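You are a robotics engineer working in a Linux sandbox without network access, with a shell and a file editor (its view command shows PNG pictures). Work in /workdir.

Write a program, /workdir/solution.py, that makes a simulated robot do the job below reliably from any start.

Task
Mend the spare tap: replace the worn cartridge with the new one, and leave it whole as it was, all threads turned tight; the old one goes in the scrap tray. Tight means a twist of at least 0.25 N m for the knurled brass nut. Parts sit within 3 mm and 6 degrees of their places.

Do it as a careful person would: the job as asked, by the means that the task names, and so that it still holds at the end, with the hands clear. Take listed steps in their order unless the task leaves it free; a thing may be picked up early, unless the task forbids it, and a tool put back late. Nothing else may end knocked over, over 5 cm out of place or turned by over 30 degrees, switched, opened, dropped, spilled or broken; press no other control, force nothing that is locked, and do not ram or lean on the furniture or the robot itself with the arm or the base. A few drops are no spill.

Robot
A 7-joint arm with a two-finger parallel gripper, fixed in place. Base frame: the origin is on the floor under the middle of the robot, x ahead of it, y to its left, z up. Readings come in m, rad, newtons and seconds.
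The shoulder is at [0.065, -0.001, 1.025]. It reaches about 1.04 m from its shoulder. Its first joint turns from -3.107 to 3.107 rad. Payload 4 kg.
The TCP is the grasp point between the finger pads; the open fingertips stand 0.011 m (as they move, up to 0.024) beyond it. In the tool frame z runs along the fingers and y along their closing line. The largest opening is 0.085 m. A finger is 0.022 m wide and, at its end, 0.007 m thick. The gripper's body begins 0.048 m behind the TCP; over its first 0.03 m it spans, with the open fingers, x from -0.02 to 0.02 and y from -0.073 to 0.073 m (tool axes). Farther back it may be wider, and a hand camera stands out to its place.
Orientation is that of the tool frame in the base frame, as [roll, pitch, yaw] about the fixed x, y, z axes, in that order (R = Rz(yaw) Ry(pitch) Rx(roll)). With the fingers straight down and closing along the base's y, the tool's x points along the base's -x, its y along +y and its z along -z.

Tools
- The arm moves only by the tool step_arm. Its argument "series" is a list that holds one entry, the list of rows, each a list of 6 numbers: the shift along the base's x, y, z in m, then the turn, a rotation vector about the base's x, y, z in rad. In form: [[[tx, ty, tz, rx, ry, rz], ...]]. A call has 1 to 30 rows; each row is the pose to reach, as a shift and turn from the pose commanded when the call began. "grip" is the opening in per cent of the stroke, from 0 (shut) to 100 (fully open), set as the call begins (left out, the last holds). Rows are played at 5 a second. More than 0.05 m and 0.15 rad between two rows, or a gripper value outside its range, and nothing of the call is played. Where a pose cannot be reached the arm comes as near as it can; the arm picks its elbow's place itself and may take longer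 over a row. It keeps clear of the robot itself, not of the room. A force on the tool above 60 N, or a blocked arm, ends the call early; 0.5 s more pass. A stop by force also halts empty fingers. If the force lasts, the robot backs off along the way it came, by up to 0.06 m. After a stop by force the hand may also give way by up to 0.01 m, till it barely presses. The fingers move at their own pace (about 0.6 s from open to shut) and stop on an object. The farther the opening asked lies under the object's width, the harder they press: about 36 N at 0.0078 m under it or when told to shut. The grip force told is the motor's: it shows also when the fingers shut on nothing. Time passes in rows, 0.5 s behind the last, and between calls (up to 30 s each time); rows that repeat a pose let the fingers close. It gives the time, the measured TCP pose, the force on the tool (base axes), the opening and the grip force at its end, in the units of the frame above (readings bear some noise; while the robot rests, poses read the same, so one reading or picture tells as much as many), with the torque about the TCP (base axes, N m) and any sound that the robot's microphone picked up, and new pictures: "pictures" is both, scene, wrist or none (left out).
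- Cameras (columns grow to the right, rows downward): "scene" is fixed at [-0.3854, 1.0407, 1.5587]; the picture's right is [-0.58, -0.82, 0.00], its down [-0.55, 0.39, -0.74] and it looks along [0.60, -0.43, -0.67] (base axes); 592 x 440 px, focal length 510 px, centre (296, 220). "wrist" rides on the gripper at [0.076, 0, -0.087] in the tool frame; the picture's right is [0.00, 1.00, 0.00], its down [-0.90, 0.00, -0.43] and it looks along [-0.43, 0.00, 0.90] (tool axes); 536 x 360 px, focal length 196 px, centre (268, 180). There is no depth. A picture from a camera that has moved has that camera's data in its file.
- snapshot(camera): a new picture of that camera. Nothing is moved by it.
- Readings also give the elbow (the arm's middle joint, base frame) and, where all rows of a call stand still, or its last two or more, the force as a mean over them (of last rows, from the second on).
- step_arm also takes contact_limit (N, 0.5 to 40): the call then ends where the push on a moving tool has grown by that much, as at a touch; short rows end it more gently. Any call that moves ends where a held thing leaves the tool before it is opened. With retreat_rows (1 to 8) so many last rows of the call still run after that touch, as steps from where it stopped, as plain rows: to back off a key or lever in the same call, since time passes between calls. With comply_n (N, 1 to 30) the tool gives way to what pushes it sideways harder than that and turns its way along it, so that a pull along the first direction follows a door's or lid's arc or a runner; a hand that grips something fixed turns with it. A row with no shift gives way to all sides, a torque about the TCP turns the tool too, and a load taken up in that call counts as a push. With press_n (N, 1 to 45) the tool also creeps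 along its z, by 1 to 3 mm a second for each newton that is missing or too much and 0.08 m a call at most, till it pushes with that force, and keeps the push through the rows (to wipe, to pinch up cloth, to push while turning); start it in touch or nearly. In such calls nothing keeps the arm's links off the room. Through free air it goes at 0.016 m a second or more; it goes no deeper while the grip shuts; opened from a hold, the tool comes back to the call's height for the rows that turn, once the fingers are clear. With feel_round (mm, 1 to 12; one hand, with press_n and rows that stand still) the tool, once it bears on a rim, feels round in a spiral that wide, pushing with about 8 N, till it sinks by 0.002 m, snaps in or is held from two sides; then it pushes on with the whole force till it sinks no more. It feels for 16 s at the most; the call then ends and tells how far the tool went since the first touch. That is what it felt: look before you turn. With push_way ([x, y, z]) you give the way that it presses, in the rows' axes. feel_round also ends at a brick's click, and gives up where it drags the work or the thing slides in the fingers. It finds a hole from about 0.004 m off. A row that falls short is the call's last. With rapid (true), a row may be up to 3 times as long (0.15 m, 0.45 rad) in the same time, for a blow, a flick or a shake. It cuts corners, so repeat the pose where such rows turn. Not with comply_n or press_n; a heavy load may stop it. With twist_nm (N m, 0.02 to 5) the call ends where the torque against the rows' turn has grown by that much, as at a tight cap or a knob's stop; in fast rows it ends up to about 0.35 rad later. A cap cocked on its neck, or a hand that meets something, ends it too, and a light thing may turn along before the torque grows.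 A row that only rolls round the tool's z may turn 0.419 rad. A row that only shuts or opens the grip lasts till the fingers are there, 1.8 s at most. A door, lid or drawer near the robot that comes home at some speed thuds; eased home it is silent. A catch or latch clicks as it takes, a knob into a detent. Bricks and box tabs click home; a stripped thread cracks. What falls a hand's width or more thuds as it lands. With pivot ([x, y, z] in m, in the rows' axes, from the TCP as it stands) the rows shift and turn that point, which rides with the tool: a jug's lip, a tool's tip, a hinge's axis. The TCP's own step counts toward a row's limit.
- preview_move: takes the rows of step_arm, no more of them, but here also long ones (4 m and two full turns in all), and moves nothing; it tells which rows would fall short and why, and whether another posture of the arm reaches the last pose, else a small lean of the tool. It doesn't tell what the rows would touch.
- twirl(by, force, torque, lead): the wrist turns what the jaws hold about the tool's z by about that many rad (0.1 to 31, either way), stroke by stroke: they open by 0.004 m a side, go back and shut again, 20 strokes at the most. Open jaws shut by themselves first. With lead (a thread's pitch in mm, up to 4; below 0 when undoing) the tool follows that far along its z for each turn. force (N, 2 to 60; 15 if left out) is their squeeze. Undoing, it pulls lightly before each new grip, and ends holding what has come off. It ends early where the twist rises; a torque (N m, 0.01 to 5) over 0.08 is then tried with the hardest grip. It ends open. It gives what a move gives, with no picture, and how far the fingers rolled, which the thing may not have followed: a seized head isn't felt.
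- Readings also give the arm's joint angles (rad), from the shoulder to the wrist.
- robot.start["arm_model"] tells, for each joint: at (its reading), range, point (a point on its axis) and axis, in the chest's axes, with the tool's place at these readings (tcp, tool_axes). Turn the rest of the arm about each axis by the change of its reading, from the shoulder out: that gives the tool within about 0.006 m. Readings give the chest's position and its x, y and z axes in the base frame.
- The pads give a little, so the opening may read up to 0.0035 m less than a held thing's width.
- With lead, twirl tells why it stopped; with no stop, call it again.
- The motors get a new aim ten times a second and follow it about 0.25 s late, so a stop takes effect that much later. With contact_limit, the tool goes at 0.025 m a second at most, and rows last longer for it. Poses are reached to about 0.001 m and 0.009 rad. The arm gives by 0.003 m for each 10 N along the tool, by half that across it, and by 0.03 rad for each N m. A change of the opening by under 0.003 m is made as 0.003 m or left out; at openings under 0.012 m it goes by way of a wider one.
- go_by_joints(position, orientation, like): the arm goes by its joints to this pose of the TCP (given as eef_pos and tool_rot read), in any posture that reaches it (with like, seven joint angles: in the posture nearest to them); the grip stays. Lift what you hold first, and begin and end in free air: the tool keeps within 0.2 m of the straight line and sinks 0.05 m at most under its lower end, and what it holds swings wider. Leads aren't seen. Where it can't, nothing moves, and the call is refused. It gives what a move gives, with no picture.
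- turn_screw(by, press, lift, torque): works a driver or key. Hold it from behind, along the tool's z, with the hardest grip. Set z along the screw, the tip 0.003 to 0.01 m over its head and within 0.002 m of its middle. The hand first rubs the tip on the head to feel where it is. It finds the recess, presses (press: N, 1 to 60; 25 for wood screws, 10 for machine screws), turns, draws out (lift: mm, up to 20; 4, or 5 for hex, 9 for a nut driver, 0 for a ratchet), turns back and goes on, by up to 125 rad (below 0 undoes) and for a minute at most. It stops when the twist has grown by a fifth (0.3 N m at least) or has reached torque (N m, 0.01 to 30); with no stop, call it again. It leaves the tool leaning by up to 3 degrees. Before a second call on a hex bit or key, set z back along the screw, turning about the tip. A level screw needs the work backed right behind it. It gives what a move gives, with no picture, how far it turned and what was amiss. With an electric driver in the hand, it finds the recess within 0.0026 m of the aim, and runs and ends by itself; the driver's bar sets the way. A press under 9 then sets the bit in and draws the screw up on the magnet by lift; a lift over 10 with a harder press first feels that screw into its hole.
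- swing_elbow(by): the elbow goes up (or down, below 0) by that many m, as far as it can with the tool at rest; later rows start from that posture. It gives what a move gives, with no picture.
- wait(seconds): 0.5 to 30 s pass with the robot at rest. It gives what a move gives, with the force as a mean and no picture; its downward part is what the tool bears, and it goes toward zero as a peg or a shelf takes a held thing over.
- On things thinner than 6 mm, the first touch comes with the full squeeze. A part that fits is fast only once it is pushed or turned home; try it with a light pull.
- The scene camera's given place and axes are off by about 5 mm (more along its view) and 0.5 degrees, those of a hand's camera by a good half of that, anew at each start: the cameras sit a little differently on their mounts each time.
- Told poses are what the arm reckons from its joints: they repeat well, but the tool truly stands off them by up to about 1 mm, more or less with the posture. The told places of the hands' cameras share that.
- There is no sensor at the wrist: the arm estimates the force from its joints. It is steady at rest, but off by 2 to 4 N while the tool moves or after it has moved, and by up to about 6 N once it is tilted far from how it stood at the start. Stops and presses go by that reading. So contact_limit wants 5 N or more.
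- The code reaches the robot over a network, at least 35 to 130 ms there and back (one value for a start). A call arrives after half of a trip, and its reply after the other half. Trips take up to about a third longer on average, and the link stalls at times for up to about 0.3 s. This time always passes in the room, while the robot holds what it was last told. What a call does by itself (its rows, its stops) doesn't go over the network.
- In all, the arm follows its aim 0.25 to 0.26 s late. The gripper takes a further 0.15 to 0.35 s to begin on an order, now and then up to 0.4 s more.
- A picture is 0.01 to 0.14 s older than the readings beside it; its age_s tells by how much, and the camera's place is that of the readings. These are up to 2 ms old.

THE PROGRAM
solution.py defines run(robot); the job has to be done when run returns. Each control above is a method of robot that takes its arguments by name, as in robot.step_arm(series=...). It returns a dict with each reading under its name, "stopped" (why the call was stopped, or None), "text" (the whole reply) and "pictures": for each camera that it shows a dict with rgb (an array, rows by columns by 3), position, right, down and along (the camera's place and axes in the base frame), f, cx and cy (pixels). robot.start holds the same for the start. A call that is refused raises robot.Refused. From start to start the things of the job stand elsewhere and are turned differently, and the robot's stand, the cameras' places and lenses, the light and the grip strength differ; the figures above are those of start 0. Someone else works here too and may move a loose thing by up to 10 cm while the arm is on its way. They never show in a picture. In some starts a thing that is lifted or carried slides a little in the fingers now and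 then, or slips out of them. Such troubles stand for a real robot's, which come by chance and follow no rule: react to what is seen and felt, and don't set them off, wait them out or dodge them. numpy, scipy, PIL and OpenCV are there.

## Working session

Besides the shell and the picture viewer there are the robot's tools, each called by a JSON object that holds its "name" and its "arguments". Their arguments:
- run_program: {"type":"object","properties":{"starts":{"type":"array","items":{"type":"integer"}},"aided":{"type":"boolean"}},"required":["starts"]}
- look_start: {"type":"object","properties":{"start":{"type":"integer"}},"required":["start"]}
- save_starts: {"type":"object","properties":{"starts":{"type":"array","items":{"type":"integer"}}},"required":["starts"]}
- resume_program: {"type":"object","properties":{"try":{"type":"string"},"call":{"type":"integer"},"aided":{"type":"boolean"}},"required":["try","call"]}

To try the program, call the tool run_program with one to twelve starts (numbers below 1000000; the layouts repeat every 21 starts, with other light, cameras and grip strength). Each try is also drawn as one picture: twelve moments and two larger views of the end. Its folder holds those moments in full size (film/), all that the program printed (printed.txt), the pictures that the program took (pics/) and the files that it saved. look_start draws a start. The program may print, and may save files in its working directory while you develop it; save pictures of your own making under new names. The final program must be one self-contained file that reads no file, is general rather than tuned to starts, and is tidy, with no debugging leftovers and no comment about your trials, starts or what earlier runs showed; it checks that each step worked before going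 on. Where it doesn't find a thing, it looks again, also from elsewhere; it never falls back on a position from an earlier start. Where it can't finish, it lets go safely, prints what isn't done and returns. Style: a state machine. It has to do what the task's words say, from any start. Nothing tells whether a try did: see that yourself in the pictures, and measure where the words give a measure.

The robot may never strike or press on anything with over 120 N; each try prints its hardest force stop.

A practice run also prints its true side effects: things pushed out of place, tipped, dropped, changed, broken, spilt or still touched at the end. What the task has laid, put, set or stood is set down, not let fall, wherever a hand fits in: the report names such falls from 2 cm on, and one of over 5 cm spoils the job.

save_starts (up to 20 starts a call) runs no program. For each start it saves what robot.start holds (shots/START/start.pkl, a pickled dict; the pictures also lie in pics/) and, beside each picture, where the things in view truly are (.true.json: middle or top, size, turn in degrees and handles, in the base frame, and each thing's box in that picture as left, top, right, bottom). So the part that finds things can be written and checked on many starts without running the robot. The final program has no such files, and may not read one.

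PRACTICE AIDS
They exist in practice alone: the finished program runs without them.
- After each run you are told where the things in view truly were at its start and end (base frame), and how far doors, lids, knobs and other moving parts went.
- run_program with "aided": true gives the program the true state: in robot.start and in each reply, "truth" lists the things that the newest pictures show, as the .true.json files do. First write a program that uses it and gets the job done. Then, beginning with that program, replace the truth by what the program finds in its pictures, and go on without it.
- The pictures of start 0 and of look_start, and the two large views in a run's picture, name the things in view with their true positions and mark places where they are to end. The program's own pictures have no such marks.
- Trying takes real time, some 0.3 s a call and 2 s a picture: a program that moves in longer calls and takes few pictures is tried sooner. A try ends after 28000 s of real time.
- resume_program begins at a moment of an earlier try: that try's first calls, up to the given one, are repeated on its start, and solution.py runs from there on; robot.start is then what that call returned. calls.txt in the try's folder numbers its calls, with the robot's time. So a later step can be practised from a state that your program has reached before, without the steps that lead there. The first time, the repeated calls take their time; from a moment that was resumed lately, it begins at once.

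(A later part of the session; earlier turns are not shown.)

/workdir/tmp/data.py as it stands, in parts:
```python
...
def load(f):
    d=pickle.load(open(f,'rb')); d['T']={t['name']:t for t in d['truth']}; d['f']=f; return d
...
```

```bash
    def nearest_edges(self, points, tangents, slack):
        """For each outline point the edge beside it: its pixel, its normal and its weight."""
        pixels, normals = self.normals(points, tangents)
        offsets = np.arange(-4, 4.1, .5)
        contrast, likeness = self.edges(pixels[:, None] + offsets[:, None] * normals[:, None], normals[:, None])
        before, middle, after = contrast[:, :-2], contrast[:, 1:-1], contrast[:, 2:]
        peak = (middle > before) & (middle >= after)
        where = offsets[1:-1] + peak * .25 * (after - before) / np.maximum(2 * middle - before - after, 1e-9)
        weight = peak * likeness[:, 1:-1] * np.exp(-.5 * (where / slack) ** 2)
        best = np.arange(len(points)), weight.argmax(1)
        return pixels + where[best][:, None] * normals, normals, weight[best]

    def align(self, points, tangents, pose, spread):
        """Draw an outline onto the picture's edges; returns the parameters and a score.

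        pose maps parameters, which start at zero and may vary by about spread, to an origin and axes.
        """
        def posed(q):
            origin, axes = pose(q)
            return origin + points @ axes.T, tangents @ axes.T

        def miss(q):
            return ((self.project(posed(q)[0]) - targets) * normals).sum(1)

        q, spread = np.zeros(len(spread)), np.array(spread)
        for slack in (2, 1.5, 1.2, 1, .8, .8, .7, .7, .7):
            targets, normals, weight = self.nearest_edges(*posed(q), slack)
            now = miss(q)
            slope = np.stack([(miss(q + .01 * step) - now) / .01 for step in np.diag(spread)], 1)
            weighted = slope.T * weight / 2
            q = q - spread * np.linalg.solve(weighted @ slope + np.eye(len(q)), weighted @ now + q / spread)
        return q, weight.mean()

    def tint(self, shape, feet):
        """For each foot position, how well the shape's coloured faces show their colours (0 to 1)."""
        shares = []
        for name, radius, z in shape.colours:
            points = circle(radius, z, radius / 2)[0]
            points = points[~hidden(points, self.eye - feet.mean(0), shape.drums)]
            if len(points):
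                shares.append(self.colour(name, feet[:, None] + points).mean(1))
        return np.mean(shares, 0) if shares else np.ones(len(feet))

    def match(self, shape, foot, play=.0003):
        """Fit an upright shape that stands very near foot, at a height that is known to about play."""
        shift, score = self.align(*outline(shape, self.eye - foot), lambda q: (foot + q, np.eye(3)),
                                  (.005, .005, play))
        return Match(score * (.4 + .6 * self.tint(shape, (foot + shift)[None])[0]), foot + shift)

    def search(self, shape, centre, reach, play=.0003):
        """The best matches of an upright shape within reach of centre, best first."""
        step = 1.4 * (self.eye[2] - centre[2] - max(z for _, z in shape.rings)) / self.focal
        n = int(reach / step) + 1
        grid = centre + step * np.dstack([*np.mgrid[-n:n + 1, -n:n + 1], np.zeros((2 * n + 1, 2 * n + 1))])
        scores = np.zeros(grid.shape[:2], 'f4')
        for i in range(0, len(grid), 32):
            for j in range(0, len(grid), 32):
                tile = np.s_[i:i + 32, j:j + 32]
                feet = grid[tile].reshape(-1, 3)
                tint = self.tint(shape, feet)
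                if tint.max() > .15 or n < 16:
                    points, tangents = outline(shape, self.eye - feet.mean(0), 4 * step)
                    likeness = self.edges(*self.normals(feet[:, None] + points, tangents))[1].mean(1)
                    scores[tile] = (likeness * (.4 + .6 * tint)).reshape(scores[tile].shape)
        peaks = np.argwhere(scores == cv2.dilate(scores, np.ones((5, 5))))
        peaks = peaks[np.argsort(-scores[tuple(peaks.T)])[:5]]
        return sorted((self.match(shape, grid[i, j], play) for i, j in peaks), key=lambda m: -m.score)

    def heading(self, shape, foot, around=0.0, span=math.pi):
        """The turn about its axis at which a shape of straight edges fits best."""
        angles = around + np.arange(-span, span, .006)
        turns = Rotation.from_rotvec(np.outer(angles, UP)).as_matrix().transpose(0, 2, 1)
        points, tangents = outline(shape, self.eye - foot, .003)
        scores = self.edges(*self.normals(foot + points @ turns, tangents @ turns))[1].mean(1)
        return angles[np.convolve(scores, np.ones(5), 'same').argmax()]

    def tray(self):
        """The middle of the red tray's floor, or None."""
        cell = .004
        xs = np.arange(-.6, .6, cell)
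        grid = at_height(self.eye, TABLE + .025) + np.dstack([*np.meshgrid(xs, xs), np.zeros((len(xs), len(xs)))])
        red = cv2.morphologyEx((self.colour('red', grid) > .4).astype('u1'), cv2.MORPH_OPEN, np.ones((3, 3)))
        for blob in sorted(cv2.findContours(red, cv2.RETR_EXTERNAL, cv2.CHAIN_APPROX_SIMPLE)[0],
                           key=cv2.contourArea, reverse=True):
            (column, row), sides, _ = cv2.minAreaRect(blob)
            if .085 < min(sides) * cell < .14 and .115 < max(sides) * cell < .175:
                return at_height(grid[round(row), round(column)], TABLE + .004)
        return None


@dataclass
class Hold:
    """How a part sits in the fingers: it is upright when the tool leans by lean."""
    foot: np.ndarray        # in the tool's frame
    lean: float = 0.0
    twist: float = 0.0      # the part's heading less the tool's

    @property
    def axes(self):
        return frame(0, self.lean).T @ spin(self.twist)

    def shifted(self, change):
        """After a shift in the tool's frame and a lean and twist about the middle of the pads."""
        pads = np.array([0, 0, .012])
        turn = frame(0, self.lean + change[3]).T @ frame(0, self.lean)
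        return Hold(pads + change[:3] + turn @ (self.foot - pads), self.lean + change[3], self.twist + change[4])

    def tcp(self, foot, heading):
        """Where the TCP must be for the part to stand upright at foot."""
        return foot - frame(heading, self.lean) @ self.foot


def measure_hold(view, part, guess, tcp, tool):
    """The part's pose in the fingers, starting from a guess, and the fit's score."""
    shape = part.shape.under(HANDLE) if part is LEVER else part.shape
    spread = (.002, .0007, .002, .04, .08 if part is LEVER else 1e-6)
    fits = []
    for x, z in ((0, 0), (0, .003), (.002, 0), (-.002, 0), (0, .006), (0, -.003)):
        start = guess.shifted([x, 0, z, 0, 0])

        def pose(change):
            hold = start.shifted(change)
            return tcp + tool @ hold.foot, tool @ hold.axes

        origin, axes = pose(np.zeros(5))
        points, tangents = outline(shape, (view.eye - origin) @ axes, .0015)
        local = start.foot + points @ start.axes.T
        clear = (np.abs(local[:, 1]) < part.width / 2 - .003) | (np.abs(local[:, 2] - .008) > .018)
        change, score = view.align(points[clear], tangents[clear], pose, spread)
        fits.append((start.shifted(change), score))
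    return max(fits, key=lambda fit: fit[1])


# ---------------------------------------------------------------- moving

class Arm:
    """The robot's calls, keeping track of the commanded pose."""

    def __init__(self, robot):
        self.robot = robot
        self.load = None        # the part that ought to be in the fingers
        self.heard = ''
        self.take_reading(robot.start)
        self.sync()

    def take_reading(self, reply):
        self.reply = reply
        self.tcp = np.array(reply['eef_pos'], float)
        self.tool = Rotation.from_euler('xyz', reply['tool_rot']).as_matrix()
        self.wrist_roll = reply['joint angles'][6]
        self.heard += ''.join(line for line in reply['text'].splitlines() if line.startswith('heard'))

    def sync(self):
        """Take the measured pose for the commanded one."""
        self.point, self.axes = self.tcp, self.tool
        rough = azimuth(self.tcp) + self.wrist_roll
        self.heading = rough + wrap(math.atan2(self.tool[0, 1], -self.tool[1, 1]) - rough)
        self.lean = math.atan2(self.tool[2, 0], -self.tool[2, 2])

    def holds(self, part):
        return abs(self.reply['finger_gap'] - part.width) < .003 and self.reply['finger_force'] > 4

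    def play(self, rows, gap=None, **options):
        """Play rows; returns whether they ended at a touch that was asked for."""
        if gap is not None:
            options['grip'] = float(np.clip(100 * gap / STROKE, 0, 100))
        self.take_reading(self.robot.step_arm(series=[[list(map(float, row)) for row in rows]], **options))
        stopped = self.reply['stopped']
        if self.load and not self.holds(self.load):
            raise Mishap(f'the {self.load.name} slipped out of the fingers')
        if stopped and 'contact_limit' not in options:
            raise Mishap(f'the arm was stopped: {stopped}')
        return bool(stopped)

    def move(self, point=None, heading=None, lean=None, step=.04, hold=0, **options):
        """Go straight to a pose; returns whether a touch ended the move."""
        start = np.r_[self.point, self.heading, self.lean]
        goal = np.r_[self.point if point is None else point, self.heading if heading is None else heading,
                     self.lean if lean is None else lean]
        way = goal - start
        n = max(1, math.ceil(max(np.linalg.norm(way[:3]) / step, np.abs(way[3:]).sum() / .12)))
        poses = list(np.linspace(start, goal, n + 1)[1:]) + [goal] * hold
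        while poses:
            batch, poses = poses[:24], poses[24:]
            rows = [np.r_[pose[:3] - self.point, Rotation.from_matrix(frame(*pose[3:]) @ self.axes.T).as_rotvec()]
                    for pose in batch]
            if np.linalg.norm(rows[0][3:]) > .14:
                rows.insert(0, rows[0] / 2)
            if self.play(rows, **options):
                self.point = start[:3] + way[:3] * ((self.tcp - start[:3]) @ way[:3]) / (way[:3] @ way[:3])
                return True
            self.point, (self.heading, self.lean) = batch[-1][:3], batch[-1][3:]
            self.axes = frame(self.heading, self.lean)
            if 'out of reach' in self.reply['text']:
                self.sync()
        return False

    def move_exactly(self, point, heading=None, lean=None, **options):
        """Go to a pose in free air and correct what the arm falls short of it."""
        heading, lean = self.heading if heading is None else heading, self.lean if lean is None else lean
        self.move(point, heading, lean, hold=1, **options)
        for _ in range(2):
            if np.linalg.norm(self.tcp - point) < .0005 and np.abs(self.tool - frame(heading, lean)).max() < .005:
                break
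            self.sync()
            self.move(point, heading, lean, hold=1)
        if np.linalg.norm(self.tcp - point) > .003:
            raise Mishap('the arm does not reach its aim')

    def touch(self, point, force=6):
        """Go slowly toward a point; returns whether something was met."""
        return self.move(point, step=.003, contact_limit=force)

    def rise(self, z=CRUISE):
        """Straight up as far as the arm's reach allows, then up and inward."""
        for level in (TABLE + .10, z):
            if self.point[2] < min(level, z) - .002:
                self.move(within_reach(at_height(self.point, min(level, z)), self.heading, self.lean))

    def travel(self, point, heading, lean=0.0, gap=None):
        """Go to a pose over the top of everything."""
        heading = azimuth(point) + wrap(heading - azimuth(point))
        point = within_reach(point, heading, lean)
        if apart(point, self.point) > .02 or abs(heading - self.heading) + abs(lean - self.lean) > .2:
            self.rise()
            if point[2] < CRUISE:
                self.move(within_reach(at_height(point, CRUISE), heading, lean), heading, lean, gap=gap)
        self.move(point, heading, lean, hold=1, gap=gap)

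    def jump(self, point, heading, lean):
        """Go to a pose in the elbow-up posture that all the work is done in."""
        angles = Rotation.from_matrix(frame(heading, lean)).as_euler('xyz')
        self.take_reading(self.robot.go_by_joints(
            position=point.tolist(), orientation=angles.tolist(),
            like=[azimuth(point), .6, 0, 1.2, 0, 1.3, wrap(heading - azimuth(point))]))
        self.sync()

    def roll(self, angle, rise=0.0, gap=None):
        """Turn the upright tool about its axis, anticlockwise from above; a new opening is set first."""
        n = max(1, math.ceil(abs(angle) / .22))
        rows = np.outer(np.arange(1, n + 1) / n, [0, 0, rise, 0, 0, angle])
        self.play([np.zeros(6)] * (0 if gap is None else 3) + list(rows), gap)
        self.point, self.heading = self.point + rise * UP, self.heading + angle
        self.axes = spin(angle) @ self.axes
        if 'out of reach' in self.reply['text']:
            self.sync()

    def twirl(self, angle, torque):
        """Screw the gripped nut on by at most angle; returns whether it took the torque."""
        self.take_reading(self.robot.twirl(by=angle, force=30, torque=torque, lead=1000 * PITCH))
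        self.sync()
        return 'rose to the torque' in (self.reply['stopped'] or '')

    def set_gap(self, gap):
        self.load = None
        self.play([np.zeros(6)], gap)

    def grasp(self, part):
        self.set_gap(part.squeeze)
        if not self.holds(part):
            raise Mishap(f'the fingers missed the {part.name}')
        self.load = part

    def picture(self):
        return self.robot.snapshot(camera='wrist')['pictures']['wrist']


# ---------------------------------------------------------------- the table and what stands on it

class Bench:
    """What is known of where things are."""
    CELL = .005

    def __init__(self):
        self.tap = None         # the tap's axis, at table height
        self.spout = None       # the spout's heading
        self.handle = None      # the lever's heading, on the tap or off it
        self.tray = None
        self.stack = list(AS_FOUND)
        self.loose = {}         # foot of each part that stands on the table
        xs = np.arange(-1, 1, self.CELL)
        self.cells = np.dstack([*np.meshgrid(xs, xs), np.full((len(xs), len(xs)), TABLE)])
        self.bare = np.zeros(self.cells.shape[:2], bool)

    def note_bare_wood(self, view):
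        self.bare |= view.colour('wood', self.cells) > .5

    def rule_out(self, spot):
        self.bare &= apart(self.cells, spot) > .03

    def obstacles(self, but):
        """Upright walls: two ends, half the thickness and the height."""
        along = ahead(self.spout)
        walls = [(self.tap, self.tap, .034, .18), (self.tap, self.tap + .17 * along, .014, .135),
                 (self.tap - .03 * along, self.tap + .115 * along, .076, .037), (self.tray, self.tray, .08, .035)]
        for part, foot in self.loose.items():
            if part is not but:
                walls.append((foot, foot, part.width / 2, part.height + .005))
                if part is LEVER:
                    walls.append((foot, foot + .08 * ahead(self.handle), .008, .035))
        return walls

    def clearance(self, part, tcp, heading, lean):
        """How far the hand, open round a part, stays from the other things."""
        y = (part.width + part.room) / 2
        knobs = [(0, y + .004, .015, .012), (0, y + .02, -.025, .016), (0, .055, -.058, .022),
                 (.076, .025, -.08, .028), (0, 0, -.09, .05), (0, 0, -.16, .05)]
        if part is LEVER:
            knobs += [(.045, 0, -.005, .008), (.08, 0, -.005, .008)]
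        knobs = np.array([(x, side * y, z, r) for x, y, z, r in knobs for side in (-1, 1)])
        points = tcp + knobs[:, :3] @ frame(heading, lean).T
        gaps = [np.maximum(from_segment(points, a, b) - half - knobs[:, 3], 3 * (points[:, 2] - .01 - TABLE - top))
                for a, b, half, top in self.obstacles(part)]
        return np.min(gaps)

    def best_heading(self, part, hold, foot):
        """The hand's heading with most room at foot, keeping the camera from the back of the table."""
        def worth(turn):
            heading = azimuth(foot) + turn
            tcp = hold.tcp(foot, heading)
            room = min(self.clearance(part, tcp, heading, hold.lean), .03)
            stretch = max(np.linalg.norm(wrist_offset(tcp, heading, hold.lean)) - .70, 0)
            outward = max(apart(tcp + .1 * ahead(heading), SHOULDER) - .72, 0)
            return room - 2 * stretch - .2 * outward - .002 * abs(turn)

        widest = 2.2 if hold.lean < .2 else .6
        return azimuth(foot) + max(np.linspace(-widest, widest, 23), key=worth)

    def free_spot(self, part, near):
        """A roomy place on the bare table, easily reached and not far from a given point."""
        free = cv2.morphologyEx(self.bare.astype('u1'), cv2.MORPH_CLOSE, np.ones((3, 3)))
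        for a, b, half, _ in self.obstacles(part):
            free[from_segment(self.cells, a, b) < half] = 0
        room = cv2.distanceTransform(free, cv2.DIST_L2, 5) * self.CELL
        from_tall = from_segment(self.cells, self.tap, self.tap + .17 * ahead(self.spout))
        radius = apart(self.cells, SHOULDER)
        worth = (np.minimum(np.minimum(room, from_tall - .05), .085 if part is LEVER else .07)
                 - .03 * apart(self.cells, near) - .15 * np.maximum(radius - .60, 0))
        worth[(radius > .685) | (radius < .36) | (room < .04)] = -np.inf
        if not np.isfinite(worth.max()):
            raise Stuck(f'there is no room to set the {part.name} down')
        return self.cells[np.unravel_index(worth.argmax(), worth.shape)]


def hold_for(part, foot):
    """The way to hold a part at foot: from straight above, or leaning where that is out of reach."""
    hold = Hold(np.array([0, 0, part.grip]))
    for lean in np.arange(.3, 1.25, .05):
        if np.linalg.norm(wrist_offset(hold.tcp(foot, azimuth(foot)), azimuth(foot), hold.lean)) < .70:
            break
        lowest_corner = np.array([-.011, 0, FINGERTIP])
        corner_to_foot = [min(.007, .75 * part.height), 0, -min(part.grip - FINGERTIP, .012)]
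        hold = Hold(lowest_corner + frame(0, lean).T @ corner_to_foot, lean)
    return hold


# ---------------------------------------------------------------- the job

class State(Enum):
    SURVEY = auto()
    CALIBRATE = auto()
    CHOOSE = auto()
    TAKE_OFF = auto()
    UNSCREW = auto()
    PICK_UP = auto()
    SET_DOWN = auto()
    SCRAP = auto()
    FIT = auto()
    TIGHTEN = auto()
    PRESS = auto()
    INSPECT = auto()
    RECOVER = auto()
    GIVE_UP = auto()
    LEAVE = auto()
    END = auto()


class Job:
    """Each state is the method of its name, which returns the next state."""

    def __init__(self, robot):
        self.robot = robot
        self.arm = Arm(robot)
        self.bench = Bench()
        self.mount = np.zeros(6)    # correction of the wrist camera's mount
        self.far_view = None        # the overview that showed the tap
        self.part = None            # the part being worked on
        self.hold = None
        self.home = list(AS_FOUND)  # parts on the tap that are known to be seated and fast
        self.undone = 0.0           # how far the nut is turned back from snug
        self.scrapped = False
        self.visits = Counter()

    def run(self):
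        state = State.SURVEY
        while state is not State.END:
            self.visits[state, self.part] += 1
            ending = state in (State.GIVE_UP, State.LEAVE)
            try:
                if self.visits[state, self.part] > 12 and not ending:
                    raise Stuck(f'too many attempts at {state.name}')
                state = getattr(self, state.name.lower())()
            except (Mishap, Stuck, self.robot.Refused) as trouble:
                print(f'{state.name}: {trouble}')
                self.arm.sync()
                if ending:
                    state = State.LEAVE if state is State.GIVE_UP else State.END
                else:
                    state = State.GIVE_UP if isinstance(trouble, Stuck) else State.RECOVER
        self.report()

    def report(self):
        left = [f'the {part.name} is not home on the tap' for part in MENDED if part not in self.home]
        if not self.scrapped:
            left.append('the worn cartridge is not in the scrap tray')
        print('Not done: ' + '; '.join(left) + '.' if left else 'The tap is mended.')

    # ------------------------------------------------------------ looking

    def look(self):
        return View(self.arm.picture(), self.mount)

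    def look_down_on(self, point, heading, back=.045, z=CRUISE):
        """Look with the camera about over a point, past whatever the hand holds."""
        aside = .045 if self.arm.load is LEVER else 0
        self.arm.travel(at_height(point, z) - back * ahead(heading) + aside * ahead(heading + math.pi / 2), heading)
        return self.look()

    def overviews(self, direction):
        """Views of the whole table from high up, first in the given direction and then to its sides."""
        for turn in (0, .5, -.5, 1, -1):
            self.arm.travel(at_height(SHOULDER + .43 * ahead(direction + turn), TABLE + .37), direction + turn, .5,
                            gap=None if self.arm.load else STROKE)
            yield self.look()

    def wider_views(self, point):
        """Views in which to look again for a thing last seen at point, each with the area to search."""
        for turn in (0, 1.5, -1.5):
            yield self.look_down_on(point, azimuth(point) + turn, z=CRUISE + .03), point, .14
        for view in self.overviews(azimuth(point)):
            yield view, at_height(view.eye, point[2]), .5

    @staticmethod
    def find_loose(view, part, centre, reach):
        """The foot of a part that stands amid the table's wood, or None."""
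        for found in view.search(part.shape, centre, reach, play=.002 if part in (NEW, WORN) else .0007):
            amid_wood = view.colour('wood', found.foot + circle(.11, 0, .02)[0]).mean() > .25
            if found.score > SURE and (amid_wood or reach < .02):
                return found.foot
        return None

    def find_tap(self, view, stacks, centre, reach):
        """Locate the tap, which bears one of the stacks; returns whether it was seen."""
        bench = self.bench
        found, stack = max(((view.search(tap_shape(stack), centre, reach, play=.001)[0], stack) for stack in stacks),
                           key=lambda pair: pair[0].score)
        if found.score < SURE:
            return False
        moved = bench.tap is None or apart(found.foot, bench.tap) > .015
        bench.tap, bench.stack = at_height(found.foot, TABLE), list(stack)
        if moved or self.arm.load is not LEVER:
            bench.spout = view.heading(SPOUT, found.foot, *(() if moved else (bench.spout, .2)))
        if LEVER in stack:
            bench.handle = view.heading(HANDLE, found.foot + LEVER.seat * UP)
        return True

    def work_heading(self):
        """The hand's heading over the tap: along the lever, else toward the spout as far as the reach allows."""
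        bench, outward = self.bench, azimuth(self.bench.tap)
        if self.part is LEVER:
            heading = bench.handle if LEVER in bench.stack else bench.spout
            return outward + np.clip(wrap(heading - outward), -2.8, 2.8)
        return outward + np.clip(wrap(bench.spout - outward), -1.3, 1.3)

    def look_at_tap(self, *stacks):
        """Go over the tap and locate it from close by, searching for it if it has been moved."""
        bench, stacks = self.bench, stacks or (self.bench.stack,)
        for _ in range(4):
            if self.arm.load:
                view = self.look_down_on(bench.tap, self.work_heading())
            else:
                self.arm.travel(at_height(bench.tap, CRUISE - .01), self.work_heading(), gap=STROKE)
                view = self.look()
            if self.find_tap(view, stacks, bench.tap, .012):
                return view
            if not any(self.find_tap(view, stacks, *area) for view, *area in self.wider_views(bench.tap)):
                break
        raise Stuck('the tap is not to be seen')

    def look_at_loose(self, part):
        """Go over a part on the table and locate it from close by; returns the hand's heading for it."""
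        bench = self.bench
        for _ in range(5):
            foot = bench.loose[part]
            self.hold = hold_for(part, foot)
            heading = bench.best_heading(part, self.hold, foot)
            if part is LEVER and not self.hold.lean:
                heading = azimuth(foot) + np.clip(wrap(bench.handle - azimuth(foot)), -2.8, 2.8)
            stand = self.hold.tcp(foot, heading) - .05 * frame(heading, self.hold.lean)[:, 2]
            self.arm.travel(at_height(stand, max(stand[2], TABLE + .10)), heading, self.hold.lean, gap=STROKE)
            view = self.look()
            seen = self.find_loose(view, part, foot, .015)
            close = seen is not None
            for view, *area in () if close else self.wider_views(foot):
                seen = self.find_loose(view, part, *area)
                if seen is not None:
                    break
            if seen is None:
                break
            bench.loose[part] = seen
            if part is LEVER:
                before, bench.handle = bench.handle, view.heading(HANDLE, seen)
                close &= abs(wrap(bench.handle - before)) < .25
            if close:
                return self.arm.heading
        raise Stuck(f'the {part.name} is not to be seen')

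    def check_hold(self, view):
        """Measure how the part sits in the fingers, as it may have slid."""
        hold, score = measure_hold(view, self.part, self.hold, self.arm.tcp, self.arm.tool)
        if score > SURE:
            if abs(hold.lean - self.hold.lean) < .04:
                hold.lean = self.hold.lean
            self.hold = hold

    # ------------------------------------------------------------ handling

    def foot_height(self):
        return (self.arm.tcp + self.arm.tool @ self.hold.foot)[2]

    def lower_onto(self, foot, heading, clear):
        """Bring the held part over foot at height clear and lower it till it bears; returns how high it stays."""
        self.arm.move_exactly(self.hold.tcp(at_height(foot, clear), heading), heading, self.hold.lean)
        aim = self.hold.tcp(foot - .006 * UP, heading)
        touched = self.arm.touch(aim)
        if touched and self.foot_height() > foot[2] + .003:
            touched = self.arm.touch(aim, 7)
        return self.foot_height() - foot[2] if touched or self.part is WASHER else -math.inf

    def let_go(self):
        self.arm.set_gap(self.part.width + self.part.room)

    def lift(self):
        """Lift the gripped part clear; returns the state that takes it on."""
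        self.arm.move(within_reach(self.arm.point + .04 * UP, self.arm.heading, self.arm.lean), step=.01)
        self.arm.rise()
        return self.destination()

    def destination(self):
        if self.hold.lean > .2:
            return State.SET_DOWN
        if self.part is WORN:
            return State.SCRAP
        return State.SET_DOWN if WORN in self.bench.stack else State.FIT

    def nut_stroke(self, angle, point):
        """Turn the nut once through the wrist's range, from a fresh grip with the TCP at point."""
        arm = self.arm
        arm.load = None
        arm.roll(float(np.clip(-angle / 2 - arm.wrist_roll, -5.8, 5.8)), gap=NUT.width + .012)
        arm.move_exactly(point, lean=0)
        arm.grasp(NUT)
        arm.roll(angle, rise=PITCH * angle / (2 * math.pi))
        self.undone += angle

    def nut_point(self):
        rise = PITCH * np.clip(self.undone, 0, THREAD) / (2 * math.pi)
        return self.bench.tap + (NUT.seat + NUT.grip + rise) * UP

    # ------------------------------------------------------------ states

    def survey(self):
        bench = self.bench
        wood = View(self.robot.start['pictures']['scene']).colour('wood', bench.cells) > .5
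        wood &= np.abs(apart(bench.cells, SHOULDER) - .6) < .15
        direction = azimuth(bench.cells[wood].mean(0) if wood.any() else self.arm.tcp)
        self.arm.jump(at_height(SHOULDER + .43 * ahead(direction), TABLE + .37), direction, .5)
        bench.tap = None
        for view in self.overviews(direction):
            below = at_height(view.eye, TABLE)
            bench.note_bare_wood(view)
            if bench.tap is None and self.find_tap(view, [AS_FOUND], below, .35):
                self.far_view = view
            if bench.tray is None:
                bench.tray = view.tray()
            if NEW not in bench.loose and (foot := self.find_loose(view, NEW, below + .003 * UP, .6)) is not None:
                bench.loose[NEW] = foot
            if bench.tap is not None and bench.tray is not None and NEW in bench.loose:
                return State.CALIBRATE
        raise Stuck('the tap, the tray and the new cartridge are not all to be seen')

    def calibrate(self):
        """Find the wrist camera's true mount from several views of the lever's hub."""
        bench, outward = self.bench, azimuth(self.bench.tap)
        views, pixels = [self.far_view], []
        for inward, height, turn in ((.07, .30, 0), (.055, .22, 0), (.05, .22, -1.5), (0, .215, -1.5), (0, .215, 1.5)):
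            self.arm.travel(bench.tap - inward * ahead(outward) + height * UP, outward + turn)
            views.append(self.look())
        centre = (LEVER.seat + LEVER.height) * UP
        for view in views:
            found = view.search(tap_shape(AS_FOUND), bench.tap, .015, play=.002)[0]
            if found.score < SURE - .05:
                return State.SURVEY
            hub = view.match(HUB_TOP.raised(LEVER.seat), found.foot, play=.002)
            pixels.append(view.project(hub.foot + centre))

        def misfit(x):
            hub = at_height(x, TABLE) + centre
            misses = [Camera(view.picture, x[2:]).project(hub) - pixel for view, pixel in zip(views, pixels)]
            return np.r_[np.concatenate(misses) / .25, x[2:5] / .002, x[5:] / .005]

        fit = least_squares(misfit, np.r_[bench.tap[:2], np.zeros(6)], x_scale=.001)
        if np.abs(fit.fun).max() > 6:
            return State.SURVEY
        bench.tap, self.mount = at_height(fit.x, TABLE), fit.x[2:]
        bench.spout = View(views[1].picture, self.mount).heading(SPOUT.under(HANDLE.raised(LEVER.seat)), bench.tap)
        for view in views[1:]:
            bench.note_bare_wood(view)
        return State.CHOOSE

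    def choose(self):
        stack = self.bench.stack
        if WORN in stack:
            self.part = stack[-1]
            return State.TAKE_OFF
        if stack and stack[-1] not in self.home:
            self.part = stack[-1]
            return State.TAKE_OFF
        if stack == MENDED:
            return State.LEAVE
        self.part = MENDED[len(stack)] if self.scrapped else WORN
        return State.PICK_UP

    def take_off(self):
        arm, bench, part = self.arm, self.bench, self.part
        self.look_at_tap(bench.stack, bench.stack[:-1]) if part not in self.home else self.look_at_tap()
        if part not in bench.stack:
            bench.loose[part] = bench.tap
            return State.CHOOSE
        self.hold = Hold(np.array([0, 0, part.grip]))
        point = self.nut_point() if part is NUT else bench.tap + (part.seat + part.grip) * UP
        arm.move_exactly(point + .03 * UP, self.work_heading(), 0, gap=part.width + part.room)
        if arm.move(point, hold=1, contact_limit=8) and arm.tcp[2] > point[2] + .004:
            raise Mishap(f'the fingers met something above the {part.name}')
        if part in self.home:
            self.home.remove(part)
        if part is NUT:
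            return State.UNSCREW
        arm.grasp(part)
        bench.stack.pop()
        return self.lift()

    def unscrew(self):
        arm = self.arm
        for _ in range(10):
            self.nut_stroke(5.4, self.nut_point())
            if self.undone > THREAD + .5:
                if not arm.touch(arm.point + .014 * UP, 7):
                    self.bench.stack.pop()
                    self.undone = THREAD
                    return self.lift()
                arm.move(self.nut_point())
        raise Stuck('the nut does not come off')

    def pick_up(self):
        arm, bench, part = self.arm, self.bench, self.part
        heading = self.look_at_loose(part)
        point = self.hold.tcp(bench.loose[part], heading)
        along = frame(heading, self.hold.lean)[:, 2]
        arm.move_exactly(point - (min(part.height, .038) + FINGERTIP + .008 - part.grip) * along,
                         gap=part.width + part.room)
        if part is WASHER:
            arm.move(point - .006 * along, step=.005)
            arm.touch(point - .008 * UP, 5)
        elif arm.move(point, hold=1, contact_limit=8) and arm.tcp[2] > point[2] + .004:
            raise Mishap(f'the fingers met something above the {part.name}')
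        if part is LEVER:
            self.hold.twist = wrap(bench.handle - heading)
        arm.grasp(part)
        del bench.loose[part]
        return self.lift()

    def set_down(self):
        arm, bench, part = self.arm, self.bench, self.part
        spot = bench.free_spot(part, arm.point)
        heading = bench.best_heading(part, self.hold, spot)
        if self.hold.lean > .2:
            arm.travel(self.hold.tcp(at_height(spot, TABLE + .18), heading) - .04 * ahead(heading), heading, arm.lean)
            view = self.look()
        else:
            view = self.look_down_on(spot, heading)
        self.check_hold(view)
        patch = np.vstack([circle(radius, 0, .006)[0] for radius in (.008, .02, .032)])
        if view.colour('wood', spot + patch).mean() > .6:
            arm.travel(self.hold.tcp(at_height(spot, TABLE + .10), heading), heading, self.hold.lean)
            if abs(self.lower_onto(spot, arm.heading, TABLE + .04)) < .007:
                self.let_go()
                bench.loose[part] = spot
                if part is LEVER:
                    bench.handle = heading + self.hold.twist
                arm.move(arm.point - .05 * arm.axes[:, 2], step=.02)
                return State.CHOOSE
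        bench.rule_out(spot)
        return State.SET_DOWN

    def scrap(self):
        arm, bench = self.arm, self.bench
        view = self.look_down_on(bench.tray, azimuth(bench.tray), back=.065)
        self.check_hold(view)
        tray = view.tray()
        for view, *_ in self.wider_views(bench.tray) if tray is None else ():
            tray = view.tray()
            if tray is not None:
                break
        if tray is None:
            raise Stuck('the scrap tray is not to be seen')
        moved, bench.tray = apart(tray, bench.tray) > .02, tray
        if moved:
            return State.SCRAP
        floor = tray - np.clip(apart(tray, SHOULDER) - .67, 0, .02) * ahead(azimuth(tray))
        self.hold.lean = max(self.hold.lean, hold_for(WORN, floor).lean)
        heading = bench.best_heading(WORN, self.hold, floor)
        arm.travel(self.hold.tcp(at_height(floor, TABLE + .08), heading), heading, self.hold.lean)
        if not -.007 < self.lower_onto(floor, arm.heading, TABLE + .04) < .012:
            return State.SCRAP
        self.let_go()
        arm.move(arm.point - .05 * arm.axes[:, 2], step=.02)
        self.scrapped = True
        return State.CHOOSE

    def fit(self):
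        bench, part = self.bench, self.part
        self.check_hold(self.look_at_tap())
        heading = self.work_heading()
        if part is LEVER:
            heading += wrap(bench.spout - self.hold.twist - heading)
        self.arm.move(within_reach(self.hold.tcp(bench.tap + (CRUISE - TABLE - part.grip) * UP, heading), heading),
                      heading, self.hold.lean)
        highest = max(z for _, z in tap_shape(bench.stack).rings)
        excess = self.lower_onto(bench.tap + (part.seat + part.proud) * UP, heading, TABLE + highest + .008)
        if excess > .0035:
            print(f'FIT: the {part.name} stays {1000 * excess:.0f} mm above its seat')
            self.arm.move(self.hold.tcp(bench.tap + (highest + .008) * UP, heading), step=.01)
            return State.FIT
        self.let_go()
        bench.stack.append(part)
        if part is NUT:
            return State.TIGHTEN
        return State.PRESS if part.press_gap else State.INSPECT

    def tighten(self):
        arm = self.arm
        while self.undone > 3:
            self.nut_stroke(-min(5.4, self.undone - 1.5), self.nut_point())
        arm.load = None
        tight = False
        for angle in (5, 5, 5):
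            if not tight:
                arm.move_exactly(self.nut_point(), lean=0, gap=NUT.width + .012)
                tight = arm.twirl(angle, TORQUE)
        if tight:
            arm.move_exactly(self.nut_point(), lean=0)
            tight = arm.twirl(.5, TORQUE)
        self.undone = 0.0
        arm.rise(CRUISE - .01)
        if not tight:
            raise Mishap('the nut does not take the torque')
        return State.INSPECT

    def press(self):
        arm, part = self.arm, self.part
        above = self.bench.tap + (part.seat + part.height + FINGERTIP) * UP
        arm.move(above + .012 * UP, lean=0, step=.01)
        arm.move_exactly(above + .012 * UP, gap=part.press_gap)
        arm.heard = ''
        arm.touch(above - .005 * UP, 5)
        for force in (15, 21, 27, 33):
            if 'snap' not in arm.heard:
                arm.move(hold=8, press_n=force)
        arm.sync()
        arm.move(arm.point + .02 * UP)
        arm.sync()
        if 'snap' not in arm.heard:
            raise Mishap(f'the {part.name} did not snap home')
        return State.INSPECT

    def inspect(self):
        bench, part = self.bench, self.part
        self.look_at_tap(bench.stack, bench.stack[:-1])
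        if part not in bench.stack:
            print(f'INSPECT: the {part.name} is not on the tap')
            bench.loose[part] = bench.tap
        elif part is LEVER and abs(wrap(bench.handle - bench.spout)) > .06:
            print('INSPECT: the lever does not point along the spout')
        else:
            self.home.append(part)
        return State.CHOOSE

    def recover(self):
        """Free the hand and find out where the part is."""
        arm, bench, part = self.arm, self.bench, self.part
        if part is None:
            return State.SURVEY
        if arm.load and part not in bench.stack and arm.holds(part):
            arm.rise()
            return self.destination()
        lost_at = at_height(arm.tcp, TABLE)
        self.let_go()
        arm.rise()
        if part not in bench.stack and part not in bench.loose:
            if apart(lost_at, bench.tap) < .08:
                self.look_at_tap(bench.stack, bench.stack + [part])
            if part not in bench.stack:
                bench.loose[part] = lost_at
        return State.CHOOSE

    def give_up(self):
        """Set down whatever is held."""
        if self.arm.load and self.arm.holds(self.part) and self.part not in self.bench.stack:
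            for _ in range(4):
                if self.set_down() is State.CHOOSE:
                    break
        elif self.part:
            self.let_go()
        return State.LEAVE

    def leave(self):
        arm = self.arm
        arm.rise()
        outward = azimuth(arm.point)
        arm.move(at_height(SHOULDER + .45 * ahead(outward), TABLE + .34), outward, 0, hold=1)
        return State.END


def run(robot):
    Job(robot).run()
E
cat > shim.py <<'E'


# ---- practice logging (not part of the final program)
import pickle as _pk
_NM={'lever':'tap lever','dome':'chrome dome','nut':'knurled brass nut','washer':'red washer','worn cartridge':'worn cartridge','new cartridge':'new cartridge'}
_G=dict(n=0,T={},state='',job=None)
def _r(x,k=1): return np.round(np.asarray(x,float),k).tolist()
def _true_foot(name):
    t=_G['T'].get(_NM[name])
    if not t: return None
    c=np.array(t['centre'],float)
    if name=='lever': c+=.032*ahead(math.radians(t['yaw']))
    return at_height(c,t['foot_top_z'][0]),t
def _picture(self):
    r=self.robot.snapshot(camera='wrist'); _G['n']+=1; j=_G['job']
    T={t['name']:t for t in r.get('truth') or []}
    for k,t in T.items():
        o=_G.setdefault('O',{}).get(k); c=t.get('centre',t.get('top'))
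        if o is not None and k in('spare tap','scrap','spares insert','tap leaflet') and np.linalg.norm(np.subtract(c,o))>.0025: print('   MOVED',k,o,c,t['yaw'])
        _G['O'][k]=c
    _G['T']=T; p=r['pictures']['wrist']
    _pk.dump(dict(pic=p,pos=self.tcp,tool=self.tool,gap=self.reply['finger_gap'],truth=r.get('truth'),mount=j.mount,load=self.load and self.load.name,part=j.part and j.part.name,
        stack=[x.name for x in j.bench.stack],tap=j.bench.tap,spout=j.bench.spout,loose={k.name:v for k,v in j.bench.loose.items()},hold=j.hold and (j.hold.foot,j.hold.lean,j.hold.twist)),
        open(f"{_G['n']:03d}_{_G['state']}_{j.part.name.split()[0] if j.part else ''}.pkl",'wb'))
    return p
Arm.picture=_picture
def _wrap(cls,name,after,static=False):
    f=getattr(cls,name)
    def g(*a,**k):
        r=f(*a,**k); after(r,*a,**k); return r
    setattr(cls,name,staticmethod(g) if static else g)
def _state(name):
    f=getattr(Job,name)
    def g(self):
        _G['job']=self; _G['state']=name
        if name!='choose': print(f"[{self.arm.reply['t']}] {name} {self.part.name if self.part else ''} (pic {_G['n']+1})")
        return f(self)
    setattr(Job,name,g)
for _s in State:
    if _s is not State.END: _state(_s.name.lower())
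_wrap(View,'search',lambda r,v,sh,c,reach,**k: print('   search',round(reach,3),[(round(m.score,2),round(1000*float(apart(m.foot,c)))) for m in r[:3]],'z',round(r[0].foot[2],4)))
def _tap(r,j,*a):
    t=_G['T'].get('spare tap')
    if r and t:
        y=math.radians(t['yaw']); c=np.array(t['centre'])+.0535*ahead(y)
        print('   tap',_r(j.bench.tap[:2],4),'err',_r((j.bench.tap-c)[:2]*1000),'spout err',round(math.degrees(wrap(j.bench.spout-y-math.pi)),1),len(j.bench.stack))
    elif r: print('   tap',_r(j.bench.tap[:2],4),round(math.degrees(j.bench.spout),1),round(math.degrees(wrap(j.bench.handle-j.bench.spout)),1),len(j.bench.stack))
_wrap(Job,'find_tap',_tap)
def _loose(r,v,part,*a):
    t=_true_foot(part.name)
    print('   loose',part.name,None if r is None else _r(r,4),'err' if t and r is not None else '',_r((r-t[0])*1000) if t and r is not None else (t[1] if t else ''))
_wrap(Job,'find_loose',_loose,True)
_mh=measure_hold
def measure_hold(view,part,guess,tcp,tool):
    h,s=_mh(view,part,guess,tcp,tool); t=_true_foot(part.name)
    print('   hold',round(s,2),'d',_r((h.foot-guess.foot)*1000),_r(np.degrees([h.lean-guess.lean,h.twist])),*(('err',_r(tool.T@(tcp+tool@h.foot-t[0])*1000),'tilt',t[1]['tilt']) if t else ()))
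    return h,s
_wrap(Job,'lower_onto',lambda r,j,*a: print('   lowered, excess',round(r*1000,1),'gap',j.arm.reply['finger_gap'],j.arm.reply['finger_force'],'F',j.arm.reply['force']))
_wrap(Bench,'free_spot',lambda r,b,*a: print('   spot',_r(r,3),'radius',round(float(apart(r,SHOULDER)),3)))
_wrap(Bench,'best_heading',lambda r,b,p,h,f: print('   heading',round(r-azimuth(f),2),'lean',round(h.lean,2),'clear',round(b.clearance(p,h.tcp(f,r),r,h.lean),3)))
_wrap(View,'tray',lambda r,v: print('   tray',None if r is None else _r(r,3),_G['T'].get('scrap',{}).get('top','')))
_wrap(Arm,'twirl',lambda r,a,*k: print('   twirl',k,r,a.reply['t'],[l for l in a.reply['text'].splitlines() if l.startswith(('fingers','stro','stopped','heard'))],a.reply['eef_pos'],a.reply['moment']))
_wrap(Arm,'roll',lambda r,a,ang,**k: a.load and print('   roll',round(ang,2),a.reply['t'],'j',a.reply['joint angles'][2],a.wrist_roll,a.reply['eef_pos'],a.reply['force'],a.reply['moment'][2],a.reply['finger_gap']))
def _play(r,a,*x,**k):
    e=[l for l in a.reply['text'].splitlines() if l.startswith(('heard','out of'))]
    if e: print('     ',e,k.get('press_n',''),a.reply['eef_pos'])
_wrap(Arm,'play',_play)
_ls=least_squares
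def least_squares(*a,**k):
    r=_ls(*a,**k); print('   cal',_r(r.x[:2],4),_r(r.x[2:]*1000),_r(r.fun[:-6]*.25)); return r
def _insp(r,j):
    t=_true_foot(j.part.name); T=_G['T'].get('spare tap')
    if t and T: print('   TRUE',t[1]['foot_top_z'],'tilt',t[1]['tilt'],'yaw-tap',round(math.degrees(wrap(math.radians(t[1]['yaw']-T['yaw'])))))
_wrap(Job,'inspect',_insp)
E
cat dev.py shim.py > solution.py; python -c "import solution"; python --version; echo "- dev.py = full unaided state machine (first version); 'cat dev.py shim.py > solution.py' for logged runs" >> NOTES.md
cat > tmp/t4.py <<'E'
import sys; sys.path.insert(0,'/workdir')
from dev import *
import pickle,glob,time
b=Bench(); ims=[]
for n in range(40):
    s=pickle.load(open(f'shots/{n}/start.pkl','rb')); v=View(s['pictures']['scene'])
    wood=v.colour('wood',b.cells)>.5; wood&=np.abs(apart(b.cells,SHOULDER)-.6)<.15
    print(round(math.degrees(azimuth(b.cells[wood].mean(0)))),end=' ')
for f in sorted(glob.glob('runs/01[46]*/0[12]*.pkl')):
    d=pickle.load(open(f,'rb')); v=View(d['pic']); T={t['name']:t for t in d['truth']}; t=time.time()
    below=at_height(v.eye,TABLE)
    if 'over' in f: print(f,v.tray(),T['scrap']['top'],[(round(m.score,2),m.foot.round(3)) for m in v.search(NEW.shape,below+.003*UP,.6,.002)[:3]],T['new cartridge']['centre'],time.time()-t)
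    im=d['pic']['rgb'][:,:,::-1].copy(); im[v.colours['wood']<.5]//=3; im[v.colours['wood']<.5,0]+=120; ims.append(im)
cv2.imwrite('tmp/a.png',np.vstack([np.hstack(ims[i:i+4]) for i in (0,4)]))
E
python tmp/t4.py
```

```text
Python 3.13.15
55 64 46 56 59 60 53 57 56 54 46 56 60 55 50 56 62 50 63 47 53 55 53 59 56 51 60 53 46 53 58 46 57 54 52 50 47 62 49 58 runs/014_start1/01_over.pkl [0.4955 0.2625 0.744 ] [0.499, 0.261, 0.744] [(np.float64(0.4), array([0.056, 0.69 , 0.743])), (np.float64(0.14), array([0.077, 0.671, 0.743])), (np.float64(0.1), array([0.053, 0.667, 0.743]))] [0.058, 0.686, 0.781] 1.0446717739105225
runs/014_start12/01_over.pkl [0.5416 0.2992 0.744 ] [0.543, 0.295, 0.744] [(np.float64(0.32), array([0.129, 0.81 , 0.743])), (np.float64(0.09), array([0.111, 0.845, 0.743])), (np.float64(0.09), array([0.158, 0.798, 0.743]))] [0.134, 0.804, 0.781] 0.9384722709655762
runs/016_start12/01_over.pkl [0.5448 0.2991 0.744 ] [0.543, 0.295, 0.744] [(np.float64(0.32), array([0.129, 0.81 , 0.743])), (np.float64(0.1), array([0.15 , 0.777, 0.743])), (np.float64(0.09), array([0.158, 0.798, 0.743]))] [0.134, 0.804, 0.781] 1.191965103149414
runs/016_start17/01_over.pkl [0.6363 0.3051 0.744 ] [0.645, 0.311, 0.744] [(np.float64(0.43), array([0.166, 0.855, 0.743])), (np.float64(0.12), array([0.178, 0.821, 0.743])), (np.float64(0.11), array([0.155, 0.889, 0.743]))] [0.167, 0.865, 0.781] 1.131965160369873
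```

View /workdir/tmp/a.png

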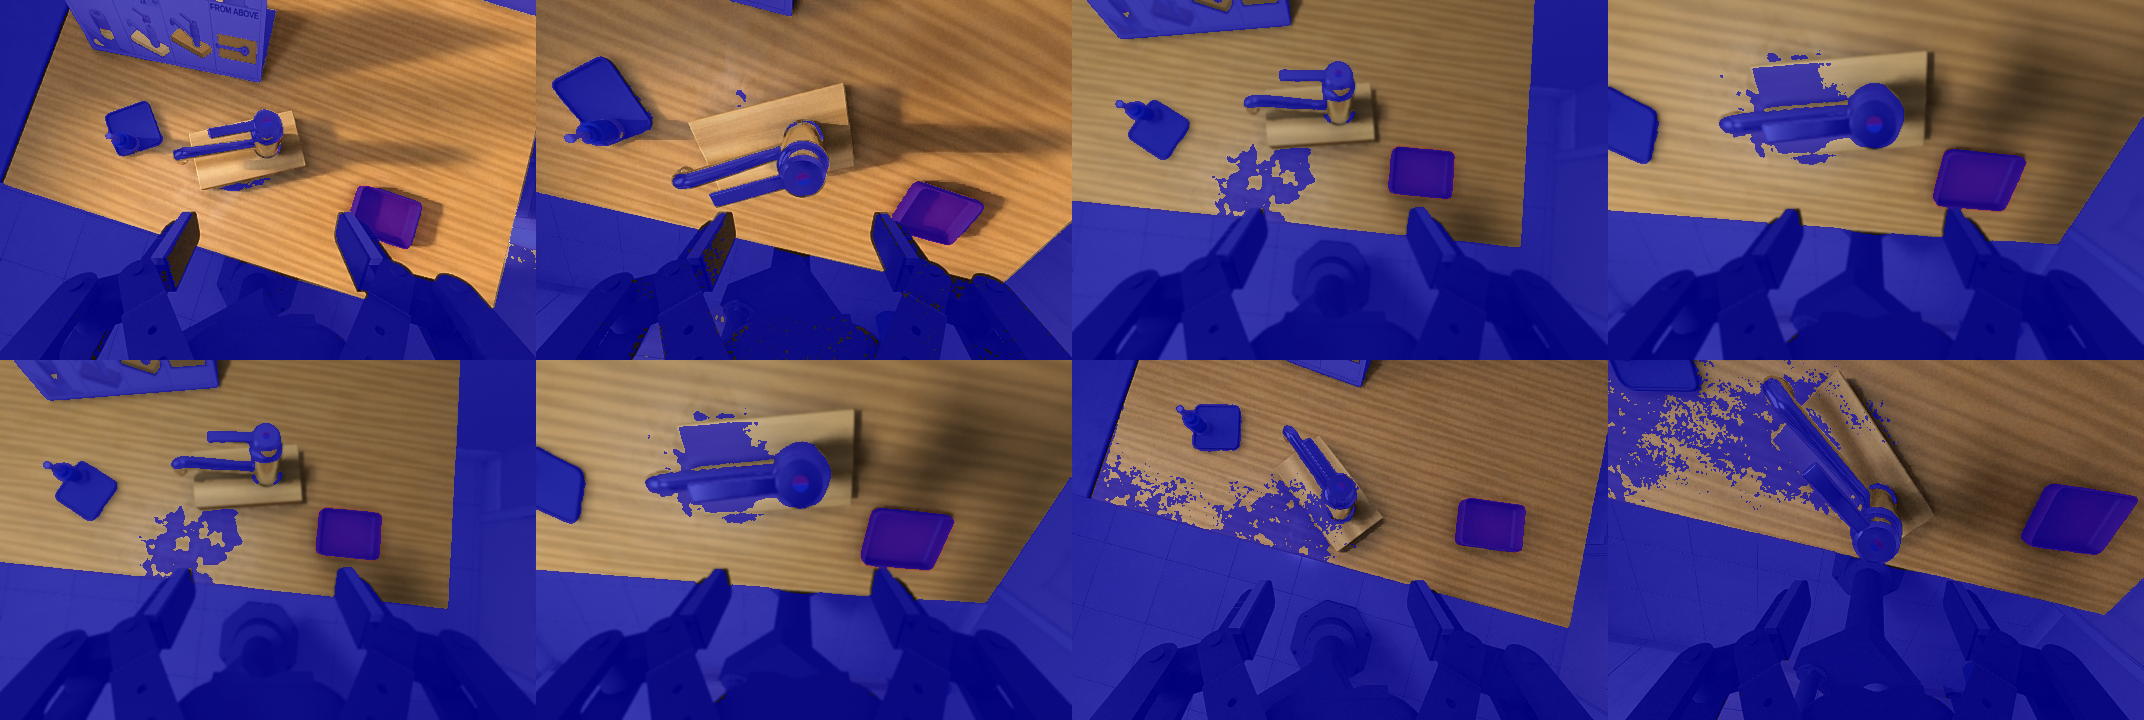

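```bash
cd /workdir; cat > tmp/t5.py <<'E'
import sys; sys.path.insert(0,'/workdir')
from dev import *
import pickle,glob,time
ims=[]
for n in range(40):
    s=pickle.load(open(f'shots/{n}/start.pkl','rb')); rgb=cv2.GaussianBlur(s['pictures']['wrist']['rgb'].astype('f4'),(0,0),1)
    r,g,b=np.log(rgb+4).transpose(2,0,1); ok=g>3.9; w=ok&(r-b>.45)&(r-g<.6); o=ok&(r-b<.35)
    print(n,'wood',np.percentile((r-b)[w],[10,50,90]).round(2) if w.sum()>2000 else '',np.percentile((r-g)[w],[10,50,90]).round(2) if w.sum()>2000 else '','other',np.percentile((r-b)[o],[10,50,90]).round(2),np.percentile((r-g)[o],[10,50,90]).round(2))
for f in sorted(glob.glob('runs/01[46]*/0[12]*.pkl')):
    d=pickle.load(open(f,'rb')); rgb=cv2.GaussianBlur(d['pic']['rgb'].astype('f4'),(0,0),1); r,g,b=np.log(rgb+4).transpose(2,0,1)
    ims.append(cv2.applyColorMap((np.floor(np.clip((r-b+.2)/1.2,0,.999)*12)*23).astype('u1'),cv2.COLORMAP_TURBO))
ims=ims[:2]+ims[4:]+[np.repeat(cv2.applyColorMap((np.floor(np.arange(536)/536*12)*23).astype('u1')[None],cv2.COLORMAP_TURBO),360,0)]*2
cv2.imwrite('tmp/a.png',np.vstack([np.hstack(ims[i:i+4]) for i in (0,4)]))
E
python tmp/t5.py
```

```text
0 wood [0.56 0.68 0.77] [0.23 0.26 0.31] other [0.03 0.1  0.2 ] [0.02 0.05 0.09]
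1 wood [0.69 0.79 0.93] [0.28 0.32 0.36] other [0.11 0.22 0.28] [0.04 0.1  0.13]
2 wood [0.51 0.64 0.7 ] [0.21 0.25 0.28] other [0.   0.06 0.13] [0.01 0.03 0.07]
3 wood [0.54 0.73 0.79] [0.23 0.3  0.33] other [0.13 0.18 0.25] [0.07 0.1  0.12]
4 wood [0.56 0.69 0.75] [0.24 0.27 0.3 ] other [0.09 0.15 0.22] [0.04 0.06 0.09]
5 wood [0.57 0.7  0.77] [0.23 0.26 0.29] other [0.12 0.17 0.26] [0.06 0.08 0.1 ]
6 wood [0.59 0.7  0.77] [0.24 0.28 0.32] other [0.04 0.1  0.22] [0.02 0.06 0.1 ]
7 wood [0.55 0.62 0.68] [0.2  0.23 0.26] other [-0.07  0.02  0.12] [-0.03  0.01  0.06]
8 wood [0.6  0.71 0.82] [0.26 0.3  0.34] other [0.09 0.17 0.27] [0.06 0.09 0.12]
9 wood [0.53 0.71 0.79] [0.19 0.25 0.28] other [0.05 0.1  0.19] [0.   0.03 0.07]
10 wood [0.54 0.68 0.76] [0.21 0.26 0.3 ] other [0.04 0.1  0.21] [0.   0.04 0.08]
11 wood [0.57 0.66 0.72] [0.22 0.26 0.29] other [0.03 0.08 0.17] [0.02 0.04 0.07]
12 wood [0.55 0.64 0.71] [0.2  0.22 0.26] other [-0.02  0.05  0.18] [-0.02  0.01  0.07]
13 wood [0.53 0.69 0.78] [0.24 0.29 0.32] other [0.04 0.14 0.24] [0.04 0.07 0.1 ]
14 wood [0.62 0.77 0.85] [0.24 0.3  0.33] other [0.18 0.22 0.31] [0.08 0.1  0.13]
15 wood [0.51 0.62 0.68] [0.21 0.25 0.28] other [-0.    0.05  0.14] [0.02 0.04 0.08]
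16 wood [0.62 0.72 0.79] [0.21 0.26 0.29] other [0.08 0.13 0.2 ] [0.03 0.05 0.08]
17 wood [0.55 0.67 0.74] [0.25 0.29 0.32] other [0.05 0.11 0.21] [0.05 0.08 0.12]
18 wood [0.55 0.61 0.68] [0.23 0.26 0.29] other [-0.    0.04  0.17] [0.02 0.05 0.1 ]
19 wood [0.49 0.63 0.69] [0.2  0.25 0.27] other [0.01 0.04 0.14] [0.01 0.03 0.06]
20 wood [0.61 0.74 0.85] [0.27 0.31 0.36] other [0.13 0.19 0.29] [0.09 0.11 0.14]
21 wood [0.55 0.72 0.8 ] [0.2  0.26 0.29] other [0.09 0.17 0.27] [0.02 0.06 0.09]
22 wood [0.6  0.69 0.77] [0.25 0.29 0.33] other [-0.03  0.11  0.17] [0.01 0.07 0.1 ]
23 wood [0.52 0.65 0.75] [0.21 0.25 0.3 ] other [0.01 0.09 0.21] [0.01 0.05 0.08]
24 wood [0.54 0.64 0.71] [0.2  0.24 0.27] other [0.01 0.09 0.2 ] [-0.    0.04  0.08]
25 wood [0.56 0.75 0.83] [0.26 0.33 0.36] other [0.15 0.19 0.28] [0.1  0.12 0.15]
26 wood [0.5  0.61 0.67] [0.21 0.24 0.27] other [0.03 0.06 0.15] [0.02 0.04 0.07]
27 wood [0.57 0.71 0.8 ] [0.25 0.3  0.34] other [0.08 0.15 0.23] [0.07 0.1  0.12]
28 wood [0.49 0.65 0.73] [0.19 0.23 0.27] other [0.05 0.11 0.2 ] [0.01 0.04 0.08]
29 wood [0.5  0.62 0.69] [0.2  0.23 0.26] other [-0.03  0.05  0.15] [-0.02  0.01  0.04]
30 wood [0.51 0.65 0.74] [0.23 0.27 0.31] other [-0.02  0.1   0.21] [0.03 0.07 0.09]
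31 wood [0.59 0.77 0.84] [0.24 0.29 0.32] other [0.11 0.18 0.25] [0.04 0.07 0.1 ]
32 wood [0.67 0.83 0.89] [0.29 0.34 0.36] other [0.21 0.26 0.34] [0.1  0.12 0.15]
33 wood [0.55 0.7  0.79] [0.24 0.29 0.33] other [0.1  0.15 0.23] [0.07 0.09 0.12]
34 wood [0.49 0.61 0.7 ] [0.21 0.25 0.29] other [-0.03  0.06  0.16] [0.   0.05 0.07]
35 wood [0.54 0.65 0.72] [0.23 0.27 0.3 ] other [0.01 0.06 0.15] [0.02 0.05 0.08]
36 wood [0.57 0.74 0.82] [0.24 0.28 0.32] other [0.04 0.14 0.23] [0.03 0.07 0.1 ]
37 wood [0.75 0.85 0.9 ] [0.34 0.37 0.39] other [0.18 0.26 0.32] [0.11 0.14 0.17]
38 wood [0.51 0.61 0.66] [0.21 0.24 0.27] other [-0.1   0.01  0.08] [-0.02  0.02  0.06]
39 wood [0.59 0.77 0.83] [0.24 0.31 0.33] other [0.13 0.19 0.26] [0.06 0.09 0.11]
```

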